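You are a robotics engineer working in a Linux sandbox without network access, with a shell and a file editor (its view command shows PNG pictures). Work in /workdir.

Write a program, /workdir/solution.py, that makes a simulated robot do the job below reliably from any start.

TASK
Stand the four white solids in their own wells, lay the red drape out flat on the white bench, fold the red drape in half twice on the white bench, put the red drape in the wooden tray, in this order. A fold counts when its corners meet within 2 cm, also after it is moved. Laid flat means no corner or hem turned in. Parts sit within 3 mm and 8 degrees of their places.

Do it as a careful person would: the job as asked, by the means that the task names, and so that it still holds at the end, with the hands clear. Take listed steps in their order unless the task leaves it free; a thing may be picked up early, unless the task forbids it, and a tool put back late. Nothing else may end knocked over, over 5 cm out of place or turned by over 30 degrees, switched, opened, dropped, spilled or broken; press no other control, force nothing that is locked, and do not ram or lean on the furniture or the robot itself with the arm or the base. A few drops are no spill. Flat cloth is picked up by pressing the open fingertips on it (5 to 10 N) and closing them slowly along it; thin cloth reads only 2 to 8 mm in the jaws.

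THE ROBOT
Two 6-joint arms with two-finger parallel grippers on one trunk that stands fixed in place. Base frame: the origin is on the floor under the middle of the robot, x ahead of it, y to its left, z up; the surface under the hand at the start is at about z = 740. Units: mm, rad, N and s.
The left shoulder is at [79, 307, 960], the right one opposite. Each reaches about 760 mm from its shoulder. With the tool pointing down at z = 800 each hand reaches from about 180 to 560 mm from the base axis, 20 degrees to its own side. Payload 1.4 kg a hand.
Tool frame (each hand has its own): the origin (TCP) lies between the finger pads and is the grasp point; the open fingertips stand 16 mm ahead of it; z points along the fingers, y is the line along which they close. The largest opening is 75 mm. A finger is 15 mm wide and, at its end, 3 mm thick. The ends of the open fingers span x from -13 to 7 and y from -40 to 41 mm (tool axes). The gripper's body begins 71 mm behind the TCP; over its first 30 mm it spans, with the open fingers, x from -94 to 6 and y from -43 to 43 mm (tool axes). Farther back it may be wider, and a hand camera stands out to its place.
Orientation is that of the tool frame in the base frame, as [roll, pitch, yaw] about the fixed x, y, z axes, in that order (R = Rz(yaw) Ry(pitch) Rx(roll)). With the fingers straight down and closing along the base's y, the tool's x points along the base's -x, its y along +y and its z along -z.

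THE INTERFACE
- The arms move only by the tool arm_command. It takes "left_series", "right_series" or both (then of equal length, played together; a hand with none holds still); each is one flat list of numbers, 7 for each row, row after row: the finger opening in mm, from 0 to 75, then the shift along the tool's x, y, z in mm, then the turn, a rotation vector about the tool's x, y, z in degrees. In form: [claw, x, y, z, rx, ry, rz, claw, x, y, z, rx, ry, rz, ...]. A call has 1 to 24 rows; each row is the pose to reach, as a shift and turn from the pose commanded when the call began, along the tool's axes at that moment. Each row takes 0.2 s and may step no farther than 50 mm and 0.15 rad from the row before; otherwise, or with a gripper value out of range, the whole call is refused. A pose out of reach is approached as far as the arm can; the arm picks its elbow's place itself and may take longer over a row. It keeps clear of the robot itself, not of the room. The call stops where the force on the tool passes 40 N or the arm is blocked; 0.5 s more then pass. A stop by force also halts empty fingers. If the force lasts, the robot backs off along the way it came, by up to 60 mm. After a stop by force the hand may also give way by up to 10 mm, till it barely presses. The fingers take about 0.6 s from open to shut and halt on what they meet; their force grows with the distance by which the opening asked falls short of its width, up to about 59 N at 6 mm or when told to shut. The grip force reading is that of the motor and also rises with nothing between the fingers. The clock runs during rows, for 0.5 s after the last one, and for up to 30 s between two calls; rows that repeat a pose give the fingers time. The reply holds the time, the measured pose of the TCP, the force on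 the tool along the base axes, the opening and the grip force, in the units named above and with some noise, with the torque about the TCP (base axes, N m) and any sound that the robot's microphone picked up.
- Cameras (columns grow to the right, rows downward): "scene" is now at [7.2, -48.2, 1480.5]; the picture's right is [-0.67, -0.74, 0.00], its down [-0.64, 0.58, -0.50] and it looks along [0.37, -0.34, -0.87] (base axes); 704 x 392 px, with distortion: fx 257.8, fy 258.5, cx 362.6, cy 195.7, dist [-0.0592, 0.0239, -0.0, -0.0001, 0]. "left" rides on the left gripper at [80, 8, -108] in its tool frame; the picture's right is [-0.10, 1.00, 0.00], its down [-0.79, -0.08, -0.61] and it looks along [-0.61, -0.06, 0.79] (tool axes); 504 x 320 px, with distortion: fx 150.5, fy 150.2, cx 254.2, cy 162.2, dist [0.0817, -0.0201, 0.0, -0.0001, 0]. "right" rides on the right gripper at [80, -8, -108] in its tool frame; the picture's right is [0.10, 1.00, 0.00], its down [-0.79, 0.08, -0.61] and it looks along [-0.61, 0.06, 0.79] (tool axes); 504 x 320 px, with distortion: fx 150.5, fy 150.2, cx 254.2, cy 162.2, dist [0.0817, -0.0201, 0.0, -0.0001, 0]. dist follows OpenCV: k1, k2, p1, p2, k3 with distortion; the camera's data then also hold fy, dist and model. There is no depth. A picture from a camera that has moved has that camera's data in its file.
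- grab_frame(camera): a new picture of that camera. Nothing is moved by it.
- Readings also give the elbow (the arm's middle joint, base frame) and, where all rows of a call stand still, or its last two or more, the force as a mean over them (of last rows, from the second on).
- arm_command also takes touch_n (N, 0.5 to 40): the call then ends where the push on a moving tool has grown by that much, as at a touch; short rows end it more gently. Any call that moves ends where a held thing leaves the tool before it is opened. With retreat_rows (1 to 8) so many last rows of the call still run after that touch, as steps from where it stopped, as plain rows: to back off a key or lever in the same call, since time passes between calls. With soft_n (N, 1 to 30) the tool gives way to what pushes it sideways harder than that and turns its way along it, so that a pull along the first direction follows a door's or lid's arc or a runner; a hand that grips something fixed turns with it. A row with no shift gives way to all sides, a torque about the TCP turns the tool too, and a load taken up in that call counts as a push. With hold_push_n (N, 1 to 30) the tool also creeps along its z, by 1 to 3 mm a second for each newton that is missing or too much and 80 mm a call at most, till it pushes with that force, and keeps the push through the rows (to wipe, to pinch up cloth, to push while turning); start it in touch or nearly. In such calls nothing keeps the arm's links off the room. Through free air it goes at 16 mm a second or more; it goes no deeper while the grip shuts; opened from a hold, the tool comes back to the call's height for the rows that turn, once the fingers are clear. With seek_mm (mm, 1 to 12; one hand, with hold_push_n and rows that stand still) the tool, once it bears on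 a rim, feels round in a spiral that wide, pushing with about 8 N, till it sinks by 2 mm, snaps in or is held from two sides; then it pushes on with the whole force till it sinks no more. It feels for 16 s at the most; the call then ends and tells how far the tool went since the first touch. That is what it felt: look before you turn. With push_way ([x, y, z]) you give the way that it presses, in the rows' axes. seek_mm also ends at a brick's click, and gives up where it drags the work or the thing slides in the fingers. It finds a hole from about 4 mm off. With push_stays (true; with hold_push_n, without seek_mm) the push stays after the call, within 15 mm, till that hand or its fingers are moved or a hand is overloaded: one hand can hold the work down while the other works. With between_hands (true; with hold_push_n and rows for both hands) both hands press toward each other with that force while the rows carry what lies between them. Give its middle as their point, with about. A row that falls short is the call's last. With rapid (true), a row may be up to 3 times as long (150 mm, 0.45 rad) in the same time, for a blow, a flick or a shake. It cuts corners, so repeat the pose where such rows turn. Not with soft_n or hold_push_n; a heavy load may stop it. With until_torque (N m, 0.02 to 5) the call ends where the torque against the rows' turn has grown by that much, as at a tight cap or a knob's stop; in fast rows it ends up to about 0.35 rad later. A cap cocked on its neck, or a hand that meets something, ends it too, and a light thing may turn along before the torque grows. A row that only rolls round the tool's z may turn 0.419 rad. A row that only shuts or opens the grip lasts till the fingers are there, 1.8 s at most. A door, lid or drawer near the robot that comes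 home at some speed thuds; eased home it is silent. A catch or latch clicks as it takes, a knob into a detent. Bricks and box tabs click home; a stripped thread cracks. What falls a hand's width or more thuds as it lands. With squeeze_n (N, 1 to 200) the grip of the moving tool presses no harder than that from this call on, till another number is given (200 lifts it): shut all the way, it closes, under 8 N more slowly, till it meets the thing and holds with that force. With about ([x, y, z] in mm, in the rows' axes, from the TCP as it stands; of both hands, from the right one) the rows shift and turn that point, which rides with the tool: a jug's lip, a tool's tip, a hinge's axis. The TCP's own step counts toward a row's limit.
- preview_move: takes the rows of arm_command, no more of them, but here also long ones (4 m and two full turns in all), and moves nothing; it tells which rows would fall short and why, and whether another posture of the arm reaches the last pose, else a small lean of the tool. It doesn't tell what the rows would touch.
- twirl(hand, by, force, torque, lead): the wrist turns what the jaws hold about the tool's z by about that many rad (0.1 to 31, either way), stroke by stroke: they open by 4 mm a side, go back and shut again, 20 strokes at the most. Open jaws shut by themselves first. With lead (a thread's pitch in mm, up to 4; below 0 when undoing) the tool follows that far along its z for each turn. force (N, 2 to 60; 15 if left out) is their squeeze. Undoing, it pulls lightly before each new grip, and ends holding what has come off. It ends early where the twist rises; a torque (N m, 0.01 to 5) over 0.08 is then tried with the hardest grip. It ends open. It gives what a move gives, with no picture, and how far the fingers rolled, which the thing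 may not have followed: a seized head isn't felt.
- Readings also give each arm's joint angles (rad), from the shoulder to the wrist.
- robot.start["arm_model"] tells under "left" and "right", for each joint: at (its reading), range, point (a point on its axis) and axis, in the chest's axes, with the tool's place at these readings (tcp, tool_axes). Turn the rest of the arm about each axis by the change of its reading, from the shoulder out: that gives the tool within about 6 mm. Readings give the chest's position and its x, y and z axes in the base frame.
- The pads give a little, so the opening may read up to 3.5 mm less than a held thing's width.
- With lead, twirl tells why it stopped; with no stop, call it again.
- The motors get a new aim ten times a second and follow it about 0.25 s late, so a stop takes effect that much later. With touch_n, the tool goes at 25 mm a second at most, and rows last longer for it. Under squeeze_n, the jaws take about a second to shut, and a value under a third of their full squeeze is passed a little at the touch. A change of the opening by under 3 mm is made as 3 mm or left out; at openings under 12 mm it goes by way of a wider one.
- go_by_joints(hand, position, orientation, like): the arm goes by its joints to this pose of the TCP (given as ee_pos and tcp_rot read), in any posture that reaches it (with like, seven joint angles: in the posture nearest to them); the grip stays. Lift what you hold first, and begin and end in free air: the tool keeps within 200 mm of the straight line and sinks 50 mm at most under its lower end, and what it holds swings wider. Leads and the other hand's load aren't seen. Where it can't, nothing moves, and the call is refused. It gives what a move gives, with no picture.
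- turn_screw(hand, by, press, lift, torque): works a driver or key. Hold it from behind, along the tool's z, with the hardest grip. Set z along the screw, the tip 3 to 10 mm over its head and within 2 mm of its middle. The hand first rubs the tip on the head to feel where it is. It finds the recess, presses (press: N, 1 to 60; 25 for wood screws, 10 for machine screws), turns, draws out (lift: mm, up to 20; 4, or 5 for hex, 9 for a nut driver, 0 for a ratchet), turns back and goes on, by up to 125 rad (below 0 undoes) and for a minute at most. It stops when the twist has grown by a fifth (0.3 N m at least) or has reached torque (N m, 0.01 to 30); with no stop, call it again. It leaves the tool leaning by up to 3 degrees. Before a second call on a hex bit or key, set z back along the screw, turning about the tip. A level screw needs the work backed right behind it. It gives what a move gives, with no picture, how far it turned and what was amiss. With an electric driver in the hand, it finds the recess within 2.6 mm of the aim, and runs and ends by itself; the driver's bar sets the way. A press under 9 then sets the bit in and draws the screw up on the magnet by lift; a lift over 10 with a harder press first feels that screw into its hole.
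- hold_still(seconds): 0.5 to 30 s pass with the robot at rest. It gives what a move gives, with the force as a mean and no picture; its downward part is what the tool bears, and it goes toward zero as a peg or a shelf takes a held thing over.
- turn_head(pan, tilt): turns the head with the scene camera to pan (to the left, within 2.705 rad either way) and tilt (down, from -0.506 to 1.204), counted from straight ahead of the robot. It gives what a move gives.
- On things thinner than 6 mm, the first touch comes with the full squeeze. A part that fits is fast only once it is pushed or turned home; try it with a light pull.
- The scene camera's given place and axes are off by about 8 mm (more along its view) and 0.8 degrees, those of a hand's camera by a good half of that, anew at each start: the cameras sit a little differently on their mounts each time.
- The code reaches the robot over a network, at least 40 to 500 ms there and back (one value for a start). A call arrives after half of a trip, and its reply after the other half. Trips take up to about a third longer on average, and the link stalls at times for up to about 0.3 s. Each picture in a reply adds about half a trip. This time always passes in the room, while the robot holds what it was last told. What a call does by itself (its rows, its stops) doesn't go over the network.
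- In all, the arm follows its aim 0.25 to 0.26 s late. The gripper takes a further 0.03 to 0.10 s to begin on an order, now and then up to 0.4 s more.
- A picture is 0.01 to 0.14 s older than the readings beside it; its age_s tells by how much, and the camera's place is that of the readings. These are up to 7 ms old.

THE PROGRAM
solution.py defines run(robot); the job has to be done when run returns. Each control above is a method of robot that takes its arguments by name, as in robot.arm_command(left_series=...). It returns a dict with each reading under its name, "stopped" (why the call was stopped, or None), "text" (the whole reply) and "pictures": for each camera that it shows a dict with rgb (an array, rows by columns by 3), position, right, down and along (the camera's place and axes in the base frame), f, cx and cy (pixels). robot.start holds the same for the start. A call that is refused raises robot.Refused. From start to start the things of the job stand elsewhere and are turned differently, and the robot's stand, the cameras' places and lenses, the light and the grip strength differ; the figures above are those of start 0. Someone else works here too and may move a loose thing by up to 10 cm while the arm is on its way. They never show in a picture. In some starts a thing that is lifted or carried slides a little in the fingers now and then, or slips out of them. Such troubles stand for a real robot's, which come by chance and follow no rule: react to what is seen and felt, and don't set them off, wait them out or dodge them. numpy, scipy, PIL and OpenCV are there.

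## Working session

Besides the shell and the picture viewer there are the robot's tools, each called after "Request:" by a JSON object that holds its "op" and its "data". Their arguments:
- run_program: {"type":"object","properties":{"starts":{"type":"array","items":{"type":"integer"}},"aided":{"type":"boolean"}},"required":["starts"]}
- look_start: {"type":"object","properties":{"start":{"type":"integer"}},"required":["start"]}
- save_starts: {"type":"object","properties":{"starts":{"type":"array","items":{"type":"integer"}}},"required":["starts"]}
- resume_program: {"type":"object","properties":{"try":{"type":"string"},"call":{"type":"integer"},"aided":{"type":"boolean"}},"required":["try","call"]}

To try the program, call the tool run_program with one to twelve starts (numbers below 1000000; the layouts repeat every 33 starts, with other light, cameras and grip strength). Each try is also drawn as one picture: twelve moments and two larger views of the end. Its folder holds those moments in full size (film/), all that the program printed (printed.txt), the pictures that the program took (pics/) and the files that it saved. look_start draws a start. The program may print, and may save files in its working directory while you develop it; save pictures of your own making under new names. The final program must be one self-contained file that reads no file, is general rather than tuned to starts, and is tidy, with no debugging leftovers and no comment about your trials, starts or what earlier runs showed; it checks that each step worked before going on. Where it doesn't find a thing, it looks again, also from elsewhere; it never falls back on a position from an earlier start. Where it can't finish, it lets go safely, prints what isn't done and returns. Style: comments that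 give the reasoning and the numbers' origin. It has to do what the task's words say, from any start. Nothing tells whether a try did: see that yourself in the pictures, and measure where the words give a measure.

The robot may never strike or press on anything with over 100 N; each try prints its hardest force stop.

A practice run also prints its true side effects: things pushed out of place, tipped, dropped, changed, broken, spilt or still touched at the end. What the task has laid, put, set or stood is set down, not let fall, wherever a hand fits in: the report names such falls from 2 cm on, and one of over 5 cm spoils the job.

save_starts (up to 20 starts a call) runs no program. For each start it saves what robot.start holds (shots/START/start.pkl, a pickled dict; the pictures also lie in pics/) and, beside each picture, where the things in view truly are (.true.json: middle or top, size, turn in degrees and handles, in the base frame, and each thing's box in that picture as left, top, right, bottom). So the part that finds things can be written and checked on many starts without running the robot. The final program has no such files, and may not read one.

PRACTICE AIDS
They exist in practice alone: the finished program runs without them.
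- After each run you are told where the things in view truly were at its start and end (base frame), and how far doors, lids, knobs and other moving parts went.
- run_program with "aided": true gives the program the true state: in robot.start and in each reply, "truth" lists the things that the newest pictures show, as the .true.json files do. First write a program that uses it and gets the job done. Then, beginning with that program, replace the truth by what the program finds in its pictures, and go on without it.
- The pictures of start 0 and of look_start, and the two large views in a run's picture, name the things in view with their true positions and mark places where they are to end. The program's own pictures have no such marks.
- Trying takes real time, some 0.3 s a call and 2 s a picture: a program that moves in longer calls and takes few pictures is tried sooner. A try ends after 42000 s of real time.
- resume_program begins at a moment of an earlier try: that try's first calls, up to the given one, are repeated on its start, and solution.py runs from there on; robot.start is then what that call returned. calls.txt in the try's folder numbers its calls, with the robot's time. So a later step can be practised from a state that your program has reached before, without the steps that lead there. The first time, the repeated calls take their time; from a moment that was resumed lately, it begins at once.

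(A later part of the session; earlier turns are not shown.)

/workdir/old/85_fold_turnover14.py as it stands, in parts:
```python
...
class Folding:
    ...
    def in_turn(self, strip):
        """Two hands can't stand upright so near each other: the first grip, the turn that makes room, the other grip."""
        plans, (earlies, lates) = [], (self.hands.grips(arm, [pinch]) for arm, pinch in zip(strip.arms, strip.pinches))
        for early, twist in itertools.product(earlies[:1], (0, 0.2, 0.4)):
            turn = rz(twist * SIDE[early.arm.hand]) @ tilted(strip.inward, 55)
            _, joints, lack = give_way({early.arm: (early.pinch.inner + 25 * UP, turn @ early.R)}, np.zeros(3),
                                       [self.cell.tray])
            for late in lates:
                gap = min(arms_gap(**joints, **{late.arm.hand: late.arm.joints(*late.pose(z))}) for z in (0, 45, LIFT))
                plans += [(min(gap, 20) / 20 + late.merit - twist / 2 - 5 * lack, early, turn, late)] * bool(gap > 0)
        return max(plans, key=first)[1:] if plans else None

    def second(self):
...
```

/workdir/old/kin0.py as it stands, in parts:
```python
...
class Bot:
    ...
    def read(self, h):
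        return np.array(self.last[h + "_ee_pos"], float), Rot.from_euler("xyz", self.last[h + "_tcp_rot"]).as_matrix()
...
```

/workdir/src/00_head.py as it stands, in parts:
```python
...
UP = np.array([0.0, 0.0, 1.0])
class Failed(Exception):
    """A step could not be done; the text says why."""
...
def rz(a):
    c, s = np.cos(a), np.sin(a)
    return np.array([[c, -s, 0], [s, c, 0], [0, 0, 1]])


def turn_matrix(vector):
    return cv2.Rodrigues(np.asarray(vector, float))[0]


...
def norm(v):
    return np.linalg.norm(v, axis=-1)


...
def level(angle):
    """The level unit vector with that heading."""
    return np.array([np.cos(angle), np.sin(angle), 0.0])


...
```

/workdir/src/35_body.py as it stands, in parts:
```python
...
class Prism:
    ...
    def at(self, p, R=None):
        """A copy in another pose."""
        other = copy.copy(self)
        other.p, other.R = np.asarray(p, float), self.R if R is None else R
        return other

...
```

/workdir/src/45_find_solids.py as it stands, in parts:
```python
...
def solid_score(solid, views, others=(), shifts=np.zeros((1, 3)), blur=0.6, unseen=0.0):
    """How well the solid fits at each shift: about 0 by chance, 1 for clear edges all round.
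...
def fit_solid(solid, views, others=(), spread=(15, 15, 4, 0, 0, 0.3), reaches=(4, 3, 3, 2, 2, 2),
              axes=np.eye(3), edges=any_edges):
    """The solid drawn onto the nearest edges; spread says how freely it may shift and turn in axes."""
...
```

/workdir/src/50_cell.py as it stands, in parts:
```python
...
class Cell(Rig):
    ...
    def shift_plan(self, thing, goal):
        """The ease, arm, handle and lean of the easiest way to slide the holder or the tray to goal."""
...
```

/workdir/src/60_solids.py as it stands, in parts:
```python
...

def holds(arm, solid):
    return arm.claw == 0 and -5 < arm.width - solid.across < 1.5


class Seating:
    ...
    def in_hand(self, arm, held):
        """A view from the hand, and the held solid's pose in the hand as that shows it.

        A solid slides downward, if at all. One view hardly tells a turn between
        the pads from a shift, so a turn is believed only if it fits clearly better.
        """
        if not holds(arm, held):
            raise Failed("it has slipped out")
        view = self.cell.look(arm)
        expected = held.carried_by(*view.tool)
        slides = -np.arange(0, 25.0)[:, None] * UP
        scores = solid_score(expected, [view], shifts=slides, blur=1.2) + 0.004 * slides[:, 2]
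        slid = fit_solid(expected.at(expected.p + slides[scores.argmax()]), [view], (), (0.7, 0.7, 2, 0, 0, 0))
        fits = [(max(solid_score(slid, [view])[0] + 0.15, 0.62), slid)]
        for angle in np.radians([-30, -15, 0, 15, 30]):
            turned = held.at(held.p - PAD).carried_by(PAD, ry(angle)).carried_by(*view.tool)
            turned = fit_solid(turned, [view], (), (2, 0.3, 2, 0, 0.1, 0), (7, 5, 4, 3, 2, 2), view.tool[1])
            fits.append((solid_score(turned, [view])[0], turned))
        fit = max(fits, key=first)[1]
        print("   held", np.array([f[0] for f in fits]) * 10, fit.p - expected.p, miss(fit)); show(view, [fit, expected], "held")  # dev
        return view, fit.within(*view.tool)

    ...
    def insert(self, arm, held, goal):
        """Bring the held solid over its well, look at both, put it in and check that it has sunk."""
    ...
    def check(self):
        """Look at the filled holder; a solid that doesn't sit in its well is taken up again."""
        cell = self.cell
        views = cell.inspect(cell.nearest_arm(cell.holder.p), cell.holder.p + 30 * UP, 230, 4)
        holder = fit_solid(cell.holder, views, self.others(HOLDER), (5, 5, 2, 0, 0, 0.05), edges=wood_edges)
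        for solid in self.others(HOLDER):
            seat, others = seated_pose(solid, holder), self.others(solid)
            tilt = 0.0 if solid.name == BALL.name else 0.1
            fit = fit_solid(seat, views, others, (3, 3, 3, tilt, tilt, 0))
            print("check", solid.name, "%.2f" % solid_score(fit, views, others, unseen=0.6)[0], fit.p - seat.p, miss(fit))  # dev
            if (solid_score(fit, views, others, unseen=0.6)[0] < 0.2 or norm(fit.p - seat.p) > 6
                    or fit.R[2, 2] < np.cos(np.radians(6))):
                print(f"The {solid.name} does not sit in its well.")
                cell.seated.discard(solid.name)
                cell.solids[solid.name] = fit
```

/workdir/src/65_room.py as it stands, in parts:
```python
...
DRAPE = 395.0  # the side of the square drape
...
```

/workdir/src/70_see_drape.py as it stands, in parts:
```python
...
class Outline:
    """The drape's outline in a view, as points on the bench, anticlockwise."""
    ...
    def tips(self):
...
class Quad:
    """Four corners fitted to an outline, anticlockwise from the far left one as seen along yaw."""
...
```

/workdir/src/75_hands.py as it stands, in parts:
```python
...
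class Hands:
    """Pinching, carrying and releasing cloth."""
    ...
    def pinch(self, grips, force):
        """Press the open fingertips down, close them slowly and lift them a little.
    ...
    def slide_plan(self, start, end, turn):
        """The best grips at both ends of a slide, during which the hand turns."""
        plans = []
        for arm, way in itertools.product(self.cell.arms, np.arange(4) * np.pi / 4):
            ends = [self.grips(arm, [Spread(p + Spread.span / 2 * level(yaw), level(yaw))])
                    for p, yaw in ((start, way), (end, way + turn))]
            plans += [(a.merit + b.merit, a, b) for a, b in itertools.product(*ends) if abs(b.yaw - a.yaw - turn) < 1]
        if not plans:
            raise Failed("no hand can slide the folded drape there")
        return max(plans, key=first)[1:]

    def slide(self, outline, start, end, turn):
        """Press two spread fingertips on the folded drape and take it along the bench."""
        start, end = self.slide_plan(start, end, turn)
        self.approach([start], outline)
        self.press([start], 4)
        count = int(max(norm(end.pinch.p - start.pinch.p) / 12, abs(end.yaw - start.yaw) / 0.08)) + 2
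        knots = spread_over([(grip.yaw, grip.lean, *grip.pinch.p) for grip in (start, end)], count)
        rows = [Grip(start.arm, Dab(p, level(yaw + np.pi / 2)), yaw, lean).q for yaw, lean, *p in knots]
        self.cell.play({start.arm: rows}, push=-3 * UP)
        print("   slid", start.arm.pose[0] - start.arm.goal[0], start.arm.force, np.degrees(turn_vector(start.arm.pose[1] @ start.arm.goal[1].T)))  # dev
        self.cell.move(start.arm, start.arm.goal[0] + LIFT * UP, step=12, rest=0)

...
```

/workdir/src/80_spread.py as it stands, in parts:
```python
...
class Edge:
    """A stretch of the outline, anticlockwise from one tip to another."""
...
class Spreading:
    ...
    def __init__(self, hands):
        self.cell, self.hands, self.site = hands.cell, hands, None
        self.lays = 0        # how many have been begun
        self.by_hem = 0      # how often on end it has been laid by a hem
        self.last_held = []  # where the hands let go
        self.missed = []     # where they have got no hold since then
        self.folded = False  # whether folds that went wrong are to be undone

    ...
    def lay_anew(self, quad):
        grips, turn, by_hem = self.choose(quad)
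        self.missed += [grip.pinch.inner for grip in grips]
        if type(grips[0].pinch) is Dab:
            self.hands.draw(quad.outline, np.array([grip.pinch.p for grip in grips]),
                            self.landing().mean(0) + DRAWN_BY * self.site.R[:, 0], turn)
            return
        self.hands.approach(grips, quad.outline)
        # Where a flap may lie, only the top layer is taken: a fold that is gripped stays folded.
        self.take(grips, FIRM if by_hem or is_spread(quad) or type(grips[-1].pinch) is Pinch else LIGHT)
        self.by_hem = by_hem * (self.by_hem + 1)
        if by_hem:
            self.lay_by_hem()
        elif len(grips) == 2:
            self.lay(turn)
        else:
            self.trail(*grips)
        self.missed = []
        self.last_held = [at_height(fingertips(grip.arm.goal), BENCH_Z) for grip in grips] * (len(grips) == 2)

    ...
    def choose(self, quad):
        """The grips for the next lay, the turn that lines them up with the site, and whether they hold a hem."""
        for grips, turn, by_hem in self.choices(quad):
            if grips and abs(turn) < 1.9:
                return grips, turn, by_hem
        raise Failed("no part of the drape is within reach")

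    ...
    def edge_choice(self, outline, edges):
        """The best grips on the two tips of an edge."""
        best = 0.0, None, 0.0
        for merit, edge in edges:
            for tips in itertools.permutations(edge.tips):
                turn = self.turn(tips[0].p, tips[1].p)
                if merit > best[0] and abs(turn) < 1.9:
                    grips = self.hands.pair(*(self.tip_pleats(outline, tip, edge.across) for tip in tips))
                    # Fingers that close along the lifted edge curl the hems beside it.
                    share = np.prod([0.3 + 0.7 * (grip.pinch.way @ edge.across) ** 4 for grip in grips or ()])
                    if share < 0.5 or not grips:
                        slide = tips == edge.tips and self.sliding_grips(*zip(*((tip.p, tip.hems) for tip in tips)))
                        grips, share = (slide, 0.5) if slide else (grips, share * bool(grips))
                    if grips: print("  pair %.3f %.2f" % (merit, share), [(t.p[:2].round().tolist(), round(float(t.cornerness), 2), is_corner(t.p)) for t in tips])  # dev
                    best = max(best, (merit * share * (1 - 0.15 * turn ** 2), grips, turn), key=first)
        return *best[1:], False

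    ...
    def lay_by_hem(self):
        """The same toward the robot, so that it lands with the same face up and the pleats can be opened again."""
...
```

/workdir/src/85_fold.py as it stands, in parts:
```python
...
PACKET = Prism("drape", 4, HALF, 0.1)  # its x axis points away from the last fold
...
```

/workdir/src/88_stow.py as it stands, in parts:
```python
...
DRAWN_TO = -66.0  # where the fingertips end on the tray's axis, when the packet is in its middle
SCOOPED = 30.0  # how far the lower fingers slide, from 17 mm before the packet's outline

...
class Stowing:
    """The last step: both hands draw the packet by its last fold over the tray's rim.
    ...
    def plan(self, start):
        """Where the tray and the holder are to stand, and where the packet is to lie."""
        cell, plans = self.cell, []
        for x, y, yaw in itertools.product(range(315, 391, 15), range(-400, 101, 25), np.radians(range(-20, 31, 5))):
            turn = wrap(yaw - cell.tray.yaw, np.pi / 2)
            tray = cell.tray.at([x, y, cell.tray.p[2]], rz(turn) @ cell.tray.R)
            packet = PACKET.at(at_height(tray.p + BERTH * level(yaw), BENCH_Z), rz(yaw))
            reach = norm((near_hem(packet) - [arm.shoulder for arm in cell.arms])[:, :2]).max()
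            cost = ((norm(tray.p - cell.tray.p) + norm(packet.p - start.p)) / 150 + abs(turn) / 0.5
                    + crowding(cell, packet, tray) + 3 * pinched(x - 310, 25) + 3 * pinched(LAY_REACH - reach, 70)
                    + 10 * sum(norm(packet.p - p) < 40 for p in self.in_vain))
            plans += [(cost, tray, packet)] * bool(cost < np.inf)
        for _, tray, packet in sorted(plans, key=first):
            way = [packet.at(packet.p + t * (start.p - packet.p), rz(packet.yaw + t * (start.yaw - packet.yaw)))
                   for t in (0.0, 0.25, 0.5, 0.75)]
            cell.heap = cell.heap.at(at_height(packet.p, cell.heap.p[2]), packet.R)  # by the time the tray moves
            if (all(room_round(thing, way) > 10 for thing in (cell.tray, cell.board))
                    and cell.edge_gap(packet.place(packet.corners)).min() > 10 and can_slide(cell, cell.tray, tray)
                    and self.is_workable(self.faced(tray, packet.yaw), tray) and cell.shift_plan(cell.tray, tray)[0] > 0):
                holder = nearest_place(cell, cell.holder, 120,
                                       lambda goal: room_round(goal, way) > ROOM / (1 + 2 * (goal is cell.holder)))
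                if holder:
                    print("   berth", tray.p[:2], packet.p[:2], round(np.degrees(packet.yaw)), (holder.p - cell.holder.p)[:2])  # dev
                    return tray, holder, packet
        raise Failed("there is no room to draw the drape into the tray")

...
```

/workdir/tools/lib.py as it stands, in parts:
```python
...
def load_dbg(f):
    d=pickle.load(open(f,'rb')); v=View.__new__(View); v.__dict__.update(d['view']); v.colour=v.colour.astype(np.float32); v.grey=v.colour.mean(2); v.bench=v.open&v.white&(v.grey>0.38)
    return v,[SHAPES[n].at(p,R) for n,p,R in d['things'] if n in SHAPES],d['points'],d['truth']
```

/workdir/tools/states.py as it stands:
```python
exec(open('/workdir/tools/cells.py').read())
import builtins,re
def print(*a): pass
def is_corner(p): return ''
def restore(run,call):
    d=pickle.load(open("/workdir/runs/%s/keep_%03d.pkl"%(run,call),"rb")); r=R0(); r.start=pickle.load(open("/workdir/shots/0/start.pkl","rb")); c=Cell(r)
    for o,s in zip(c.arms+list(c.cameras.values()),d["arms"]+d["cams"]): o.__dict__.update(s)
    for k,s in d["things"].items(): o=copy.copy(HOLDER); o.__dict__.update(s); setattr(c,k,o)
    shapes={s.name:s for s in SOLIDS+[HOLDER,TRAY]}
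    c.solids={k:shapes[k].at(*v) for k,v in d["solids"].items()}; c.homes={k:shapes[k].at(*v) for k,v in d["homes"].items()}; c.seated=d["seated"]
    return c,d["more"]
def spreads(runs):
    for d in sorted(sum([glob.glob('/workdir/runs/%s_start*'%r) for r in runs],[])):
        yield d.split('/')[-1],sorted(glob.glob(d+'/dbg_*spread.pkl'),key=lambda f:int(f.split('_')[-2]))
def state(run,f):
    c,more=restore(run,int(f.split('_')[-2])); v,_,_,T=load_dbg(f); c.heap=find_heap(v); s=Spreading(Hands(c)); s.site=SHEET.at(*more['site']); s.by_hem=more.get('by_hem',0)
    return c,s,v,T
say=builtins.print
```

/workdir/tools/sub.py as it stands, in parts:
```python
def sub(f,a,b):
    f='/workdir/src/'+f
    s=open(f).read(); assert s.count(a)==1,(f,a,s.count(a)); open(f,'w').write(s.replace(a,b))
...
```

```bash
cd /workdir && python3 tools/seq.py 200 165 77 93 96 && for s in 77 93 96; do echo "== $s"; grep -E "flaw|Taking|Laying|RESULT spread" runs/165_start$s/log.txt | sed -e 's/RESULT spread//' -e 's/real.*//' | cut -c1-90 | paste -sd'|' | sed 's/  */ /g'; done
```

```text
== 77
 flaw 0.61 [552.1 554.1]| 552 z [1. 1. 1. 1.] top 9.0 open 0.98 call 613 | flaw 0.68 [550.7 555.7]| 554 z [1. 1. 1. 1.] top 9.0 open 0.98 call 627 |Laying the drape out again: no hand can slide the folded drape there.| flaw 1.19 [557.3 542. ]| 554 z [1. 7. 2. 1.] top 14.0 open 0.98 call 1024 | flaw 1.27 [557.5 541.4]| 554 z [1. 7. 1. 1.] top 11.0 open 0.98 call 1038 | flaw 0.66 [548.6 553.3]| 553 z [ 5. 1. 1. 10.] top 10.0 open 0.98 call 1108 | flaw 0.60 [548.5 554.7]| 555 z [ 5. 1. 1. 10.] top 10.0 open 0.98 call 1122 |Laying the drape out again: no hand can slide the folded drape there.|Taking the drape anew: the drape has slipped from the fingers.|Taking the drape anew: the hands cannot both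 reach the drape.
== 93
 flaw 0.52 [560.2 554.6]| 555 z [ 4. 14. 7. 1.] top 14.0 open 0.99 call 292 | flaw 0.50 [559.2 553. ]| 554 z [ 4. 14. 4. 1.] top 14.0 open 0.98 call 316 |Laying the drape out again: the corners of the fold do not meet.| flaw 1.95 [559.7 554.5]| 555 z [1. 1. 5. 1.] top 15.0 open 0.99 call 680 | flaw 0.79 [551. 556.6]| 554 z [1. 1. 4. 1.] top 7.0 open 0.98 call 704 |Laying the drape out again: the corners of the fold do not meet.| flaw 2.94 [544.3 521.4]| 506 z [1. 1. 7. 1.] top 19.0 open 0.91 call 798 | flaw 2.52 [542.5 545.8]| 533 z [ 6. 9. 5. 19.] top 32.0 open 0.91 call 853 | flaw 2.96 [551.4 491. ]| 543 z [ 6. 20. 1. 11.] top 23.0 open 0.89 call 949 | flaw 1.76 [549.2 541.5]| 547 z [ 5. 22. 1. 21.] top 22.0 open 0.96 call 1049 | flaw 1.13 [548.3 551.1]| 550 z [ 6. 22. 1. 15.] top 22.0 open 0.97 call 1073 | flaw 2.66 [549.8 523.5]| 538 z [1. 1. 4. 1.] top 21.0 open 0.92 call 1128 | flaw 2.13 [551.9 547.5]| 551 z [ 8. 10. 1. 20.] top 20.0 open 0.97 call 1182 | flaw 1.16 [558.6 544.9]| 556 z [ 6. 10. 1. 17.] top 17.0 open 0.97 call 1206 | flaw 1.99 [555.8 553.7]| 552 z [1. 1. 7. 1.] top 11.0 open 0.98 call 1260 | flaw 1.38 [549.3 559.9]| 557 z [1. 1. 2. 1.] top 10.0 open 0.99 call 1284 | flaw 1.50 [560.7 553.8]| 557 z [ 6. 14. 1. 13.] top 14.0 open 0.98 call 1339 | flaw 1.48 [560.4 555.4]| 555 z [ 6. 14. 1. 13.] top 14.0 open 0.98 call 1363 
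== 96
 flaw 2.10 [554.9 539.2]| 549 z [ 5. 25. 1. 1.] top 25.0 open 0.96 call 531 | flaw 2.47 [561.7 540.1]| 556 z [ 6. 16. 1. 1.] top 16.0 open 0.96 call 555 | flaw 1.08 [545.9 540.1]| 548 z [ 1. 1. 8. 23.] top 23.0 open 0.97 call 623 | flaw 0.74 [547.5 548.6]| 551 z [1. 1. 6. 9.] top 9.0 open 0.98 call 647 
```

View /workdir/v/a.png

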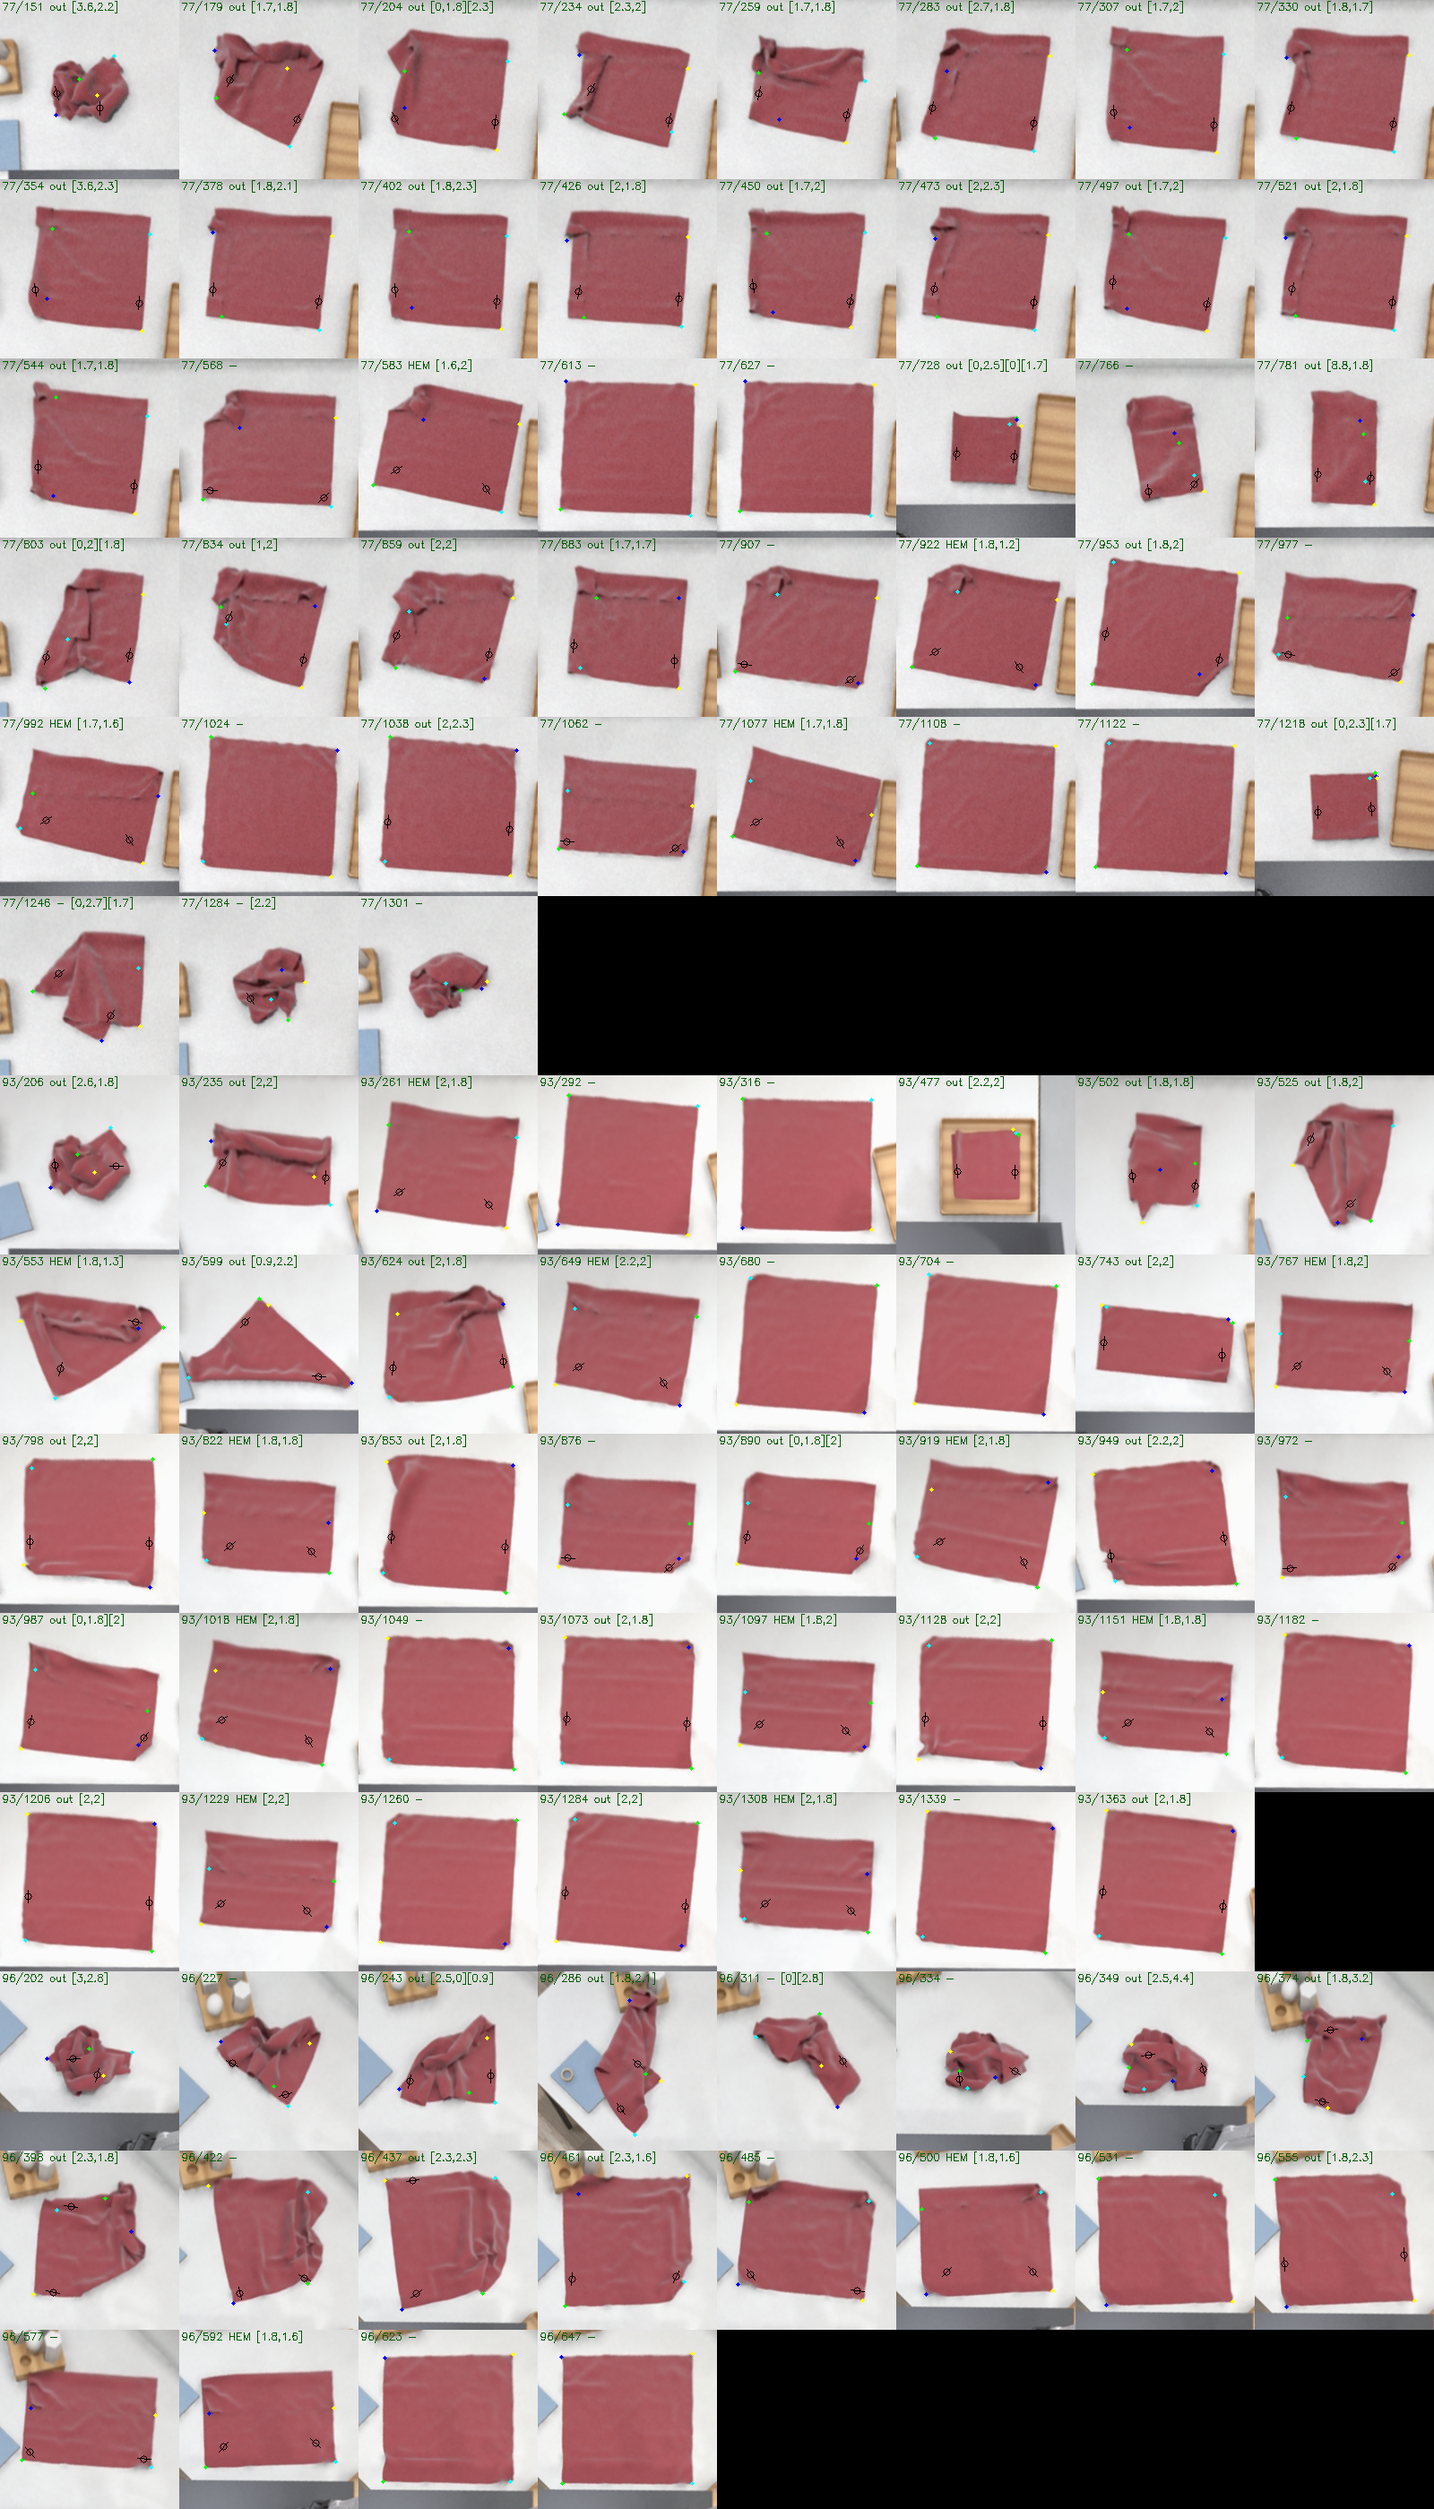

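```bash
cd /workdir && cat > /tmp/t.py <<'E'
exec(open('/workdir/tools/states.py').read())
for run,fs in spreads(['165']):
  if run[-2:]!='77': continue
  for f in fs[1:19]:
    v,_,_,T=load_dbg(f); o=Outline(v); own=np.array(T['red drape']['own_corners'],float)
    q=Quad(o,0.); tips=o.tips()
    a,b=[min(tips,key=lambda t:norm(t.p-c)) for c in q.corners[1:3]]
    e=Edge(o,a,b)
    say(f.split('_')[-2],'span %.0f bulge %.0f hollow %.0f cornerness %.2f %.2f'%(e.span,e.bulge,e.hollow,a.cornerness,b.cornerness),'true corner off',[round(norm((own-t.p)[:,:2]).min()) for t in (a,b)],e.is_hem,'area %.2f'%(o.area/DRAPE**2))
E
python3 /tmp/t.py
```

```text
179 span 267 bulge 14 hollow 3 cornerness 0.01 0.90 true corner off [13, 2] False area 0.49
204 span 302 bulge 8 hollow 2 cornerness 0.00 0.86 true corner off [84, 0] False area 0.69
234 span 321 bulge 34 hollow 4 cornerness 0.00 0.88 true corner off [29, 50] False area 0.57
259 span 303 bulge 9 hollow 2 cornerness 0.28 0.97 true corner off [94, 1] False area 0.52
283 span 348 bulge 9 hollow 3 cornerness 0.39 0.95 true corner off [51, 2] False area 0.71
307 span 325 bulge 8 hollow 2 cornerness 0.01 0.79 true corner off [70, 1] False area 0.74
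330 span 348 bulge 5 hollow 1 cornerness 0.74 0.96 true corner off [53, 2] False area 0.74
354 span 331 bulge 10 hollow 1 cornerness 0.01 0.81 true corner off [64, 2] False area 0.75
378 span 345 bulge 3 hollow 2 cornerness 0.86 0.94 true corner off [49, 1] False area 0.75
402 span 334 bulge 10 hollow 0 cornerness 0.05 0.94 true corner off [67, 1] False area 0.73
426 span 345 bulge 1 hollow 4 cornerness 0.67 0.82 true corner off [50, 1] False area 0.74
450 span 309 bulge 11 hollow 1 cornerness 0.01 0.75 true corner off [67, 3] False area 0.71
473 span 342 bulge 3 hollow 2 cornerness 0.38 0.91 true corner off [44, 1] False area 0.74
497 span 313 bulge 10 hollow 0 cornerness 0.01 0.95 true corner off [64, 2] False area 0.70
521 span 341 bulge 3 hollow 2 cornerness 0.15 0.88 true corner off [42, 1] False area 0.74
544 span 319 bulge 17 hollow 1 cornerness 0.01 0.88 true corner off [69, 2] False area 0.73
568 span 392 bulge 4 hollow 3 cornerness 0.58 0.91 true corner off [6, 1] True area 0.81
583 span 398 bulge 0 hollow 3 cornerness 0.85 0.96 true corner off [2, 2] True area 0.81
```

```bash
cd /workdir && cat > /tmp/e.py <<'E'
import sys; sys.path.insert(0,'/workdir/tools')
from sub import *
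sub('60_solids.py','''        A solid slides downward, if at all. One view hardly tells a turn between
        the pads from a shift, so a turn is believed only if it fits clearly better.''','''        A solid slides downward, if at all. One view hardly tells a turn between the pads from
        a shift, least of all if it is end on, so a turn is believed only if it fits clearly better.''')
sub('60_solids.py',"fits.append((solid_score(turned, [view])[0], turned))","fits.append((solid_score(turned, [view])[0] - 0.12 * abs(angle) ** 0.3, turned))")
sub('60_solids.py','''                cell.solids[solid.name] = fit
''','''                cell.solids[solid.name] = max([fit, *askew(seat, views, others)],
                                              key=lambda fit: solid_score(fit, views, others)[0])
''')
sub('60_solids.py','''def holds(arm, solid):''','''def askew(seat, views, others):
    """Fits of a solid that has one side of its foot in its well and leans out of it."""
    for way, tilt in itertools.product(np.arange(8) * np.pi / 4, (0.4, 0.85)):
        R = turn_matrix(tilt * level(way)) @ seat.R
        middle = seat.p + 0.5 * seat.height * (R[:, 2] - UP) + 0.45 * seat.across * np.sin(tilt) * UP
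        yield fit_solid(seat.at(middle, R), views, others, (6, 6, 4, 0.2, 0.2, 0.2), (7, 5, 4, 3, 2, 2))


def holds(arm, solid):''')
sub('75_hands.py','''        """The best grips at both ends of a slide, during which the hand turns."""
        plans = []
        for arm, way in itertools.product(self.cell.arms, np.arange(4) * np.pi / 4):''','''        """The best grips at both ends of a slide, during which the hand turns; None if there are none."""
        plans = []
        for arm, way in itertools.product(self.cell.arms, np.arange(12) * np.pi / 12):''')
sub('75_hands.py','''        if not plans:
            raise Failed("no hand can slide the folded drape there")
        return max(plans, key=first)[1:]
''','''        return max(plans, key=first)[1:] if plans else None
''')
sub('75_hands.py','''        start, end = self.slide_plan(start, end, turn)
''','''        plan = self.slide_plan(start, end, turn)
        if not plan:
            raise Failed("no hand can slide the folded drape there")
        start, end = plan
''')
sub('88_stow.py','''and cell.shift_plan(cell.tray, tray)[0] > 0):''','''and cell.shift_plan(cell.tray, tray)[0] > 0
                    and self.hands.slide_plan(start.p, packet.p, packet.yaw - start.yaw)):''')
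sub('88_stow.py','''SCOOPED = 30.0  # how far the lower fingers slide, from 17 mm before the packet's outline''','''SCOOPED = 20.0  # how far the lower fingers slide, from 17 mm before the outline; farther, they roll the fold over''')
sub('80_spread.py','''        self.last_held = []  #''','''        self.unturned = 0    # and how often on end by the near edge, which leaves a side hem rolled in
        self.last_held = []  #''')
sub('80_spread.py','''        if by_hem:
            self.lay_by_hem()''','''        self.unturned = (not by_hem and abs(turn) < 0.8) * (self.unturned + 1)
        if by_hem:
            self.lay_by_hem()''')
sub('80_spread.py','''                    best = max(best, (merit * share * (1 - 0.15 * turn ** 2), grips, turn), key=first)''','''                    share *= 0.02 if self.unturned > 3 and abs(turn) < 0.8 else 1 - 0.15 * turn ** 2
                    best = max(best, (merit * share, grips, turn), key=first)''')
E
cat tools/sub.py; python3 /tmp/e.py; cat src/x_drape.py tools/b.sh; cat > /tmp/t.py <<'E'
exec(open('/workdir/tools/states.py').read())
for run,fs in spreads(['165']):
  if run[-2:]!='77': continue
  for f in fs[4:13]:
    c,s,v,T=state(run,f); s.unturned=4; q=Quad(Outline(v),s.site.yaw); s.last_held=[np.zeros(3)]*2
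    t=time.time(); g,turn,bh=s.choose(q)
    say(f.split('_')[-2],[(x.arm.hand,type(x.pinch).__name__,x.pinch.inner[:2].round()) for x in g],round(turn,2),bh,q.p[:2].round(),'%.1f s'%(time.time()-t))
c,more=restore('165_start77',724)
st=Stowing(Hands(c),0.); c.heap=PACKET.at([355,93,750.]); t=time.time()
r=st.plan(PACKET.at([354.7,92.6,740],rz(-0.05))); say(r[0].p,r[2].p,r[2].yaw,time.time()-t)
E
python3 /tmp/t.py
```

```text
def sub(f,a,b):
    f='/workdir/src/'+f
    s=open(f).read(); assert s.count(a)==1,(f,a,s.count(a)); open(f,'w').write(s.replace(a,b))
def between(f,a,b,new):
    p='/workdir/src/'+f; s=open(p).read(); i=s.index(a); j=s.index(b,i) if b else len(s)
    open(p,'w').write(s[:i]+new+s[j:])
def again(job): pass


def main(robot):
    globals().update(LIMIT=4500)
    exec(dict(l.split(" ", 1) for l in open("/tmp/bystart").read().strip().split("\n")).get(str(START), ""), globals())
    job = Job(robot); job.seating.run = job.seating.finish = lambda: unseated(job.cell)
    try: job.run()
    finally: print("DONE", job.done, "calls", robot.calls)
#!/bin/bash
# b.sh [extra files]: concatenates src/NN_*.py and the extras into solution.py
cd /workdir; python3 - "$@" <<'P'
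import sys,glob
fs=sorted(glob.glob('src/[0-9]*.py'))+['src/'+a for a in sys.argv[1:]]
s='\n\n\n'.join(open(f).read().strip('\n') for f in fs)+'\n'
if len(sys.argv)==1: s=''.join(l for l in s.splitlines(True) if not l.rstrip().endswith('# dev'))
compile(s,'solution.py','exec');open('solution.py','w').write(s);print(len(s.splitlines()),'lines')
P
date
259 [('left', 'CornerPleat', array([538., 336.])), ('right', 'CornerPleat', array([472.,  71.]))] 0.17 False [554. 193.] 2.8 s
283 [('left', 'CornerPleat', array([521., 376.])), ('right', 'CornerPleat', array([473.,  71.]))] 0.08 False [584. 205.] 1.6 s
307 [('left', 'CornerPleat', array([501., 331.])), ('right', 'CornerPleat', array([464.,  31.]))] 0.05 False [570. 180.] 1.7 s
330 [('left', 'CornerPleat', array([519., 358.])), ('right', 'CornerPleat', array([471.,  51.]))] 0.07 False [585. 210.] 1.6 s
354 [('left', 'CornerPleat', array([504., 343.])), ('right', 'CornerPleat', array([464.,  30.]))] 0.06 False [570. 182.] 1.8 s
378 [('left', 'CornerPleat', array([508., 353.])), ('right', 'CornerPleat', array([471.,  36.]))] 0.03 False [577. 193.] 1.8 s
402 [('left', 'CornerPleat', array([500., 334.])), ('right', 'CornerPleat', array([466.,  28.]))] 0.03 False [567. 177.] 1.7 s
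426 [('left', 'CornerPleat', array([501., 331.])), ('right', 'CornerPleat', array([479.,  31.]))] -0.01 False [573. 193.] 1.6 s
450 [('left', 'CornerPleat', array([520., 328.])), ('right', 'CornerPleat', array([475.,  35.]))] 0.08 False [579. 173.] 1.3 s
[345.  50. 756.] [641.12  24.09 740.  ] -0.08726646259971647 2.276984214782715
```

```bash
cd /workdir && cat > /tmp/e.py <<'E'
import sys; sys.path.insert(0,'/workdir/tools')
from sub import *
sub('80_spread.py','''        self.unturned = 0    # and how often on end by the near edge, which leaves a side hem rolled in
''','')
sub('80_spread.py','''        self.unturned = (not by_hem and abs(turn) < 0.8) * (self.unturned + 1)
''','')
sub('80_spread.py','''                    share *= 0.02 if self.unturned > 3 and abs(turn) < 0.8 else 1 - 0.15 * turn ** 2
                    best = max(best, (merit * share, grips, turn), key=first)''','''                    best = max(best, (merit * share * (1 - 0.15 * turn ** 2), grips, turn), key=first)''')
E
python3 /tmp/e.py; sed -n 1,309p src/20_motion.py | grep -v "^$" | sed -n 95,250p; cat tools/dry2.py
```

```text
        poses = [self.tool(q) for q in knots]
        way = np.cumsum([0] + [max(norm(b[0] - a[0]), 300 * norm(turn_vector(a[1].T @ b[1])), 1e-3)
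                               for a, b in zip(poses, poses[1:])])
        self.trim = np.zeros(6)
        return spread_over(knots, int(np.ceil(way[-1] / step)), way)
    def order(self, q, push):
        """The pose to command so that the joints come to q and the tool exerts push."""
        self.drag = np.clip(self.drag + (q - self.aim) / 0.002, -1, 1)
        self.aim, self.push = q, push
        points, _, p, _ = chain(self.hand, q)
        band = DEAD_BAND.copy()
        # The shoulder's friction grows with its load, so with the wrist's reach.
        band[1] *= 0.55 + 0.45 * norm((points[3] - points[1])[:2]) / 380
        spring = jacobian(self.hand, q)[:3].T @ push / 1000 / STIFFNESS
        told = q - self.offset + self.drag * (band + GEAR_PLAY) + spring + self.trim
        told[2] = max(told[2], ELBOW_STRAIGHT + 0.1)
        return forward(self.hand, np.clip(told, Q_LOW + 0.04, Q_HIGH - 0.04))
    def make_up(self):
        """Add to the command what each joint still lacks, where that is more than its jitter."""
        lack = self.aim - self.q
        matters = abs(lack) > JITTER + GEAR_PLAY
        # A joint that has gone too far must cross its dead band again, and then tends to jump.
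        back = matters & (lack * self.drag < 0)
        self.trim += matters * lack - back * np.sign(lack) * 2 * JITTER
        self.drag = np.where(matters, np.sign(lack), self.drag)
def in_short_rows(tracks):
    """The same tracks, with rows put in wherever a step is longer than arm_command takes."""
    rows = {arm: [arm.told] for arm in tracks}
    for poses in zip(*tracks.values()):
        steps = [(p - old[-1][0], turn_vector(old[-1][1].T @ R), claw)
                 for (p, R, claw), old in zip(poses, rows.values())]
        parts = int(max(max(norm(shift) / ROW_MM, norm(turn) / ROW_RAD) for shift, turn, _ in steps)) + 1
        for (shift, turn, claw), old in zip(steps, rows.values()):
            p, R = old[-1][:2]
            old += [(p + t * shift, R @ turn_matrix(t * turn), claw) for t in np.arange(1, parts + 1) / parts]
    return {arm: old[1:] for arm, old in rows.items()}
class Rig:
    """The robot with its two arms."""
    def __init__(self, robot):
        self.robot = robot
        self.left, self.right = self.arms = [Arm(hand, robot.start) for hand in SIDE]
        self.reply = robot.start
    def note(self, reply):
        self.reply = reply
        for arm in self.arms:
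            arm.update(reply)
    def play(self, paths, claw=None, push=(0, 0, 0), rest=2):
        """Run joint rows ({arm: rows}) while the opening and the push ramp to new values, for all or by arm.
        The wrists need two rows of rest to catch up.
        """
        n = max(len(path) for path in paths.values())
        tracks = {arm: [] for arm in paths}
        for arm, path in paths.items():
            claw0, push0 = arm.claw, arm.push
            claw1, push1 = (value[arm] if isinstance(value, dict) else value for value in (claw, push))
            claw1 = claw0 if claw1 is None else claw1
            for t, q in zip(np.arange(1, n + 1) / n, spread_over([arm.aim, *path], n)):
                pose = arm.order(q, push0 + t * (np.asarray(push1) - push0))
                opening = claw0 + t * (claw1 - claw0)
                # To narrow openings the fingers go by way of a wider one, which would ruck the cloth up.
                tracks[arm].append((*pose, opening * (opening > 13)))
            tracks[arm] += tracks[arm][-1:] * rest
        self.follow(tracks)
    def follow(self, tracks):
        """Command poses ({arm: [(place, turn, opening)]}), call after call.
        A joint that sticks in its dead band can stop a call as blocked, and a change in a pinched
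        fold as a lost load. These are worth going on after, as is a joint that grazes its end.
        """
        stops = 0
        while any(tracks.values()):
            tracks = in_short_rows(tracks)
            done = min(CALL_ROWS, *map(len, tracks.values()))
            series = {}
            for arm, track in tracks.items():
                p0, R0 = arm.told
                series[arm.hand + "_series"] = [
                    float(x) for p, R, claw in track[:done]
                    for x in (np.clip(claw, 0, OPEN), *(R0.T @ (p - p0)), *np.degrees(turn_vector(R0.T @ R)))]
            self.note(self.robot.arm_command(**series))
            short = re.search(".*out of reach.*", self.reply["text"])
            trouble = self.reply["stopped"] or (short and short[0])
            if trouble:
                print("  !", trouble[:150], [a.width for a in tracks])  # dev
                row = re.search(r"row (\d+)", trouble)
                done, stops = min(done, int(row[1])) if row else done, stops + 1 + ("outside" in trouble)
            for arm, track in tracks.items():
                arm.told, arm.claw = track[done - 1][:2], track[done - 1][2]
                if trouble:
                    self.resync(arm)
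            if trouble and (stops > 3 or not re.search("blocked|left the|at its end|this posture", trouble)):
                for arm in tracks:
                    arm.forget_aim()
                raise Stopped(trouble)
            tracks = {arm: track[done - bool(trouble and not short):] for arm, track in tracks.items()}
    def resync(self, arm):
        """Make the commanded pose known again by commanding the present one in the base frame."""
        p, R = arm.told = arm.read
        try:
            self.note(self.robot.go_by_joints(
                hand=arm.hand, position=p.tolist(),
                orientation=Rotation.from_matrix(R).as_euler("xyz").tolist(),
                like=list(self.reply[arm.hand + "_joint angles"])))
        except self.robot.Refused as refusal:
            print("The commanded pose is taken from the reading:", refusal)
    def move(self, arm, p, R=None, step=30.0, **options):
        self.play({arm: arm.line(p, R, step)}, **options)
    def stay(self, arms, rows, **options):
        """Rows in which only the opening or the push changes."""
        self.play({arm: [arm.aim] * rows for arm in arms}, **options)
    def settle(self, arms, within=2.5, tries=3):
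        """Correct the command till the tools read within so many mm of their goals."""
        for _ in range(tries):
            off = [arm for arm in arms if norm(arm.pose[0] - arm.goal[0]) > within]
            if not off:
                return
            for arm in off:
                arm.make_up()
            self.stay(off, 2, rest=0)
    def travel(self, arm, p, R, floor=CLEAR_Z, **options):
        self.travel_all({arm: (p, R)}, floor, **options)
    def travel_all(self, poses, floor=CLEAR_Z, **options):
        """Swing arms to poses ({arm: pose}), bowing outward or one after the other if that keeps them apart."""
        def gaps(rows):
            return np.array([arms_gap(*(dict(zip(rows, row)).get(arm, arm.aim) for arm in self.arms))
                             for row in zip(*rows.values())])
        paths = {arm: [arm.aim, *arm.swing(*pose, floor)] for arm, pose in poses.items()}
        n, choices = max(map(len, paths.values())) - 1, []
        bow = np.outer(np.minimum(1, 2 * np.sin(np.linspace(0, np.pi, n + 1)[1:])), [-1, 0, 0, 0, 0, 0])
        enough = min(ARMS_APART, *gaps({arm: (path[0], path[-1]) for arm, path in paths.items()})) - 2
        for aside, late in itertools.product((0.0, 0.15, 0.3, 0.5, 0.7), (None, *paths)[:2 * len(paths) - 1]):
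            rows = {arm: spread_over(path, n) + aside * bow for arm, path in paths.items()}
            if aside and min(arm.leeway(*arm.tool(q)) for arm in rows for q in rows[arm]) < 0:
                continue
            if late:
                rows = {arm: np.pad(rows[arm], [(n, 0) if arm is late else (0, n), (0, 0)], "edge") for arm in rows}
            choices.append((gaps(rows).min(), rows))
            if choices[-1][0] > enough:
                break
        self.play(max(choices, key=first)[1], **options)
    def let_go(self, arms, claw):
        """Ease the push, open and rise from where the hands truly are."""
        poses = {arm: arm.pose for arm in arms}
        for arm in arms:
            arm.trim = np.zeros(6)
        self.play({arm: arm.line(*pose) for arm, pose in poses.items()}, rest=1)
        self.stay(arms, 3, claw=claw, rest=1)
        self.play({arm: arm.line(p + np.clip(CLEAR_Z + 45 - p[2], 0, LIFT) * UP, step=12)
                   for arm, (p, _) in poses.items()})
    def back_off(self, arms):
        """After a stop: take the hands a little up and toward their shoulders, as far as they go."""
        for arm in arms:
            arm.forget_aim()
            try:
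                back = at_height(arm.shoulder - arm.goal[0], 0)
                self.move(arm, arm.goal[0] + (norm(back) - 300) / 5 * unit(back) + 40 * UP, step=20)
            except Stopped as trouble:
"""dry2.py run:start...: dry lays from all saved states, and the second fold"""
exec(open('/workdir/tools/dry.py').read().split("for run,call in")[0])
import traceback
for a in sys.argv[1:]:
    run='%s_start%s'%tuple(a.split(':'))
    for f in dict(spreads([run[:3]]))[run][::2]:
        try:
            c,s,v,T=state(run,f); dry(c,v); q=Quad(Outline(v),s.site.yaw); ch=s.choose; out=[]
            s.choose=lambda q:out.append(ch(q)) or out[0]
            t=time.time(); s.lay_anew(q); say(run,f[-14:-11],'ok',[type(g.pinch).__name__ for g in out[0][0]],out[0][2],'%.0fs'%(time.time()-t),flush=True)
        except Failed as e: say(run,f[-14:-11],'Failed',e)
        except Exception: say(traceback.format_exc())
    for f in sorted(glob.glob('/workdir/runs/%s/dbg_*_folded.pkl'%run))[:1]:
        c,s,v,T=state(run,f); dry(c,v); F=Folding(s.hands,s.site); t=time.time()
        try: F.second()
        except Failed as e: say(run,'second',e,'%.0fs'%(time.time()-t))
```

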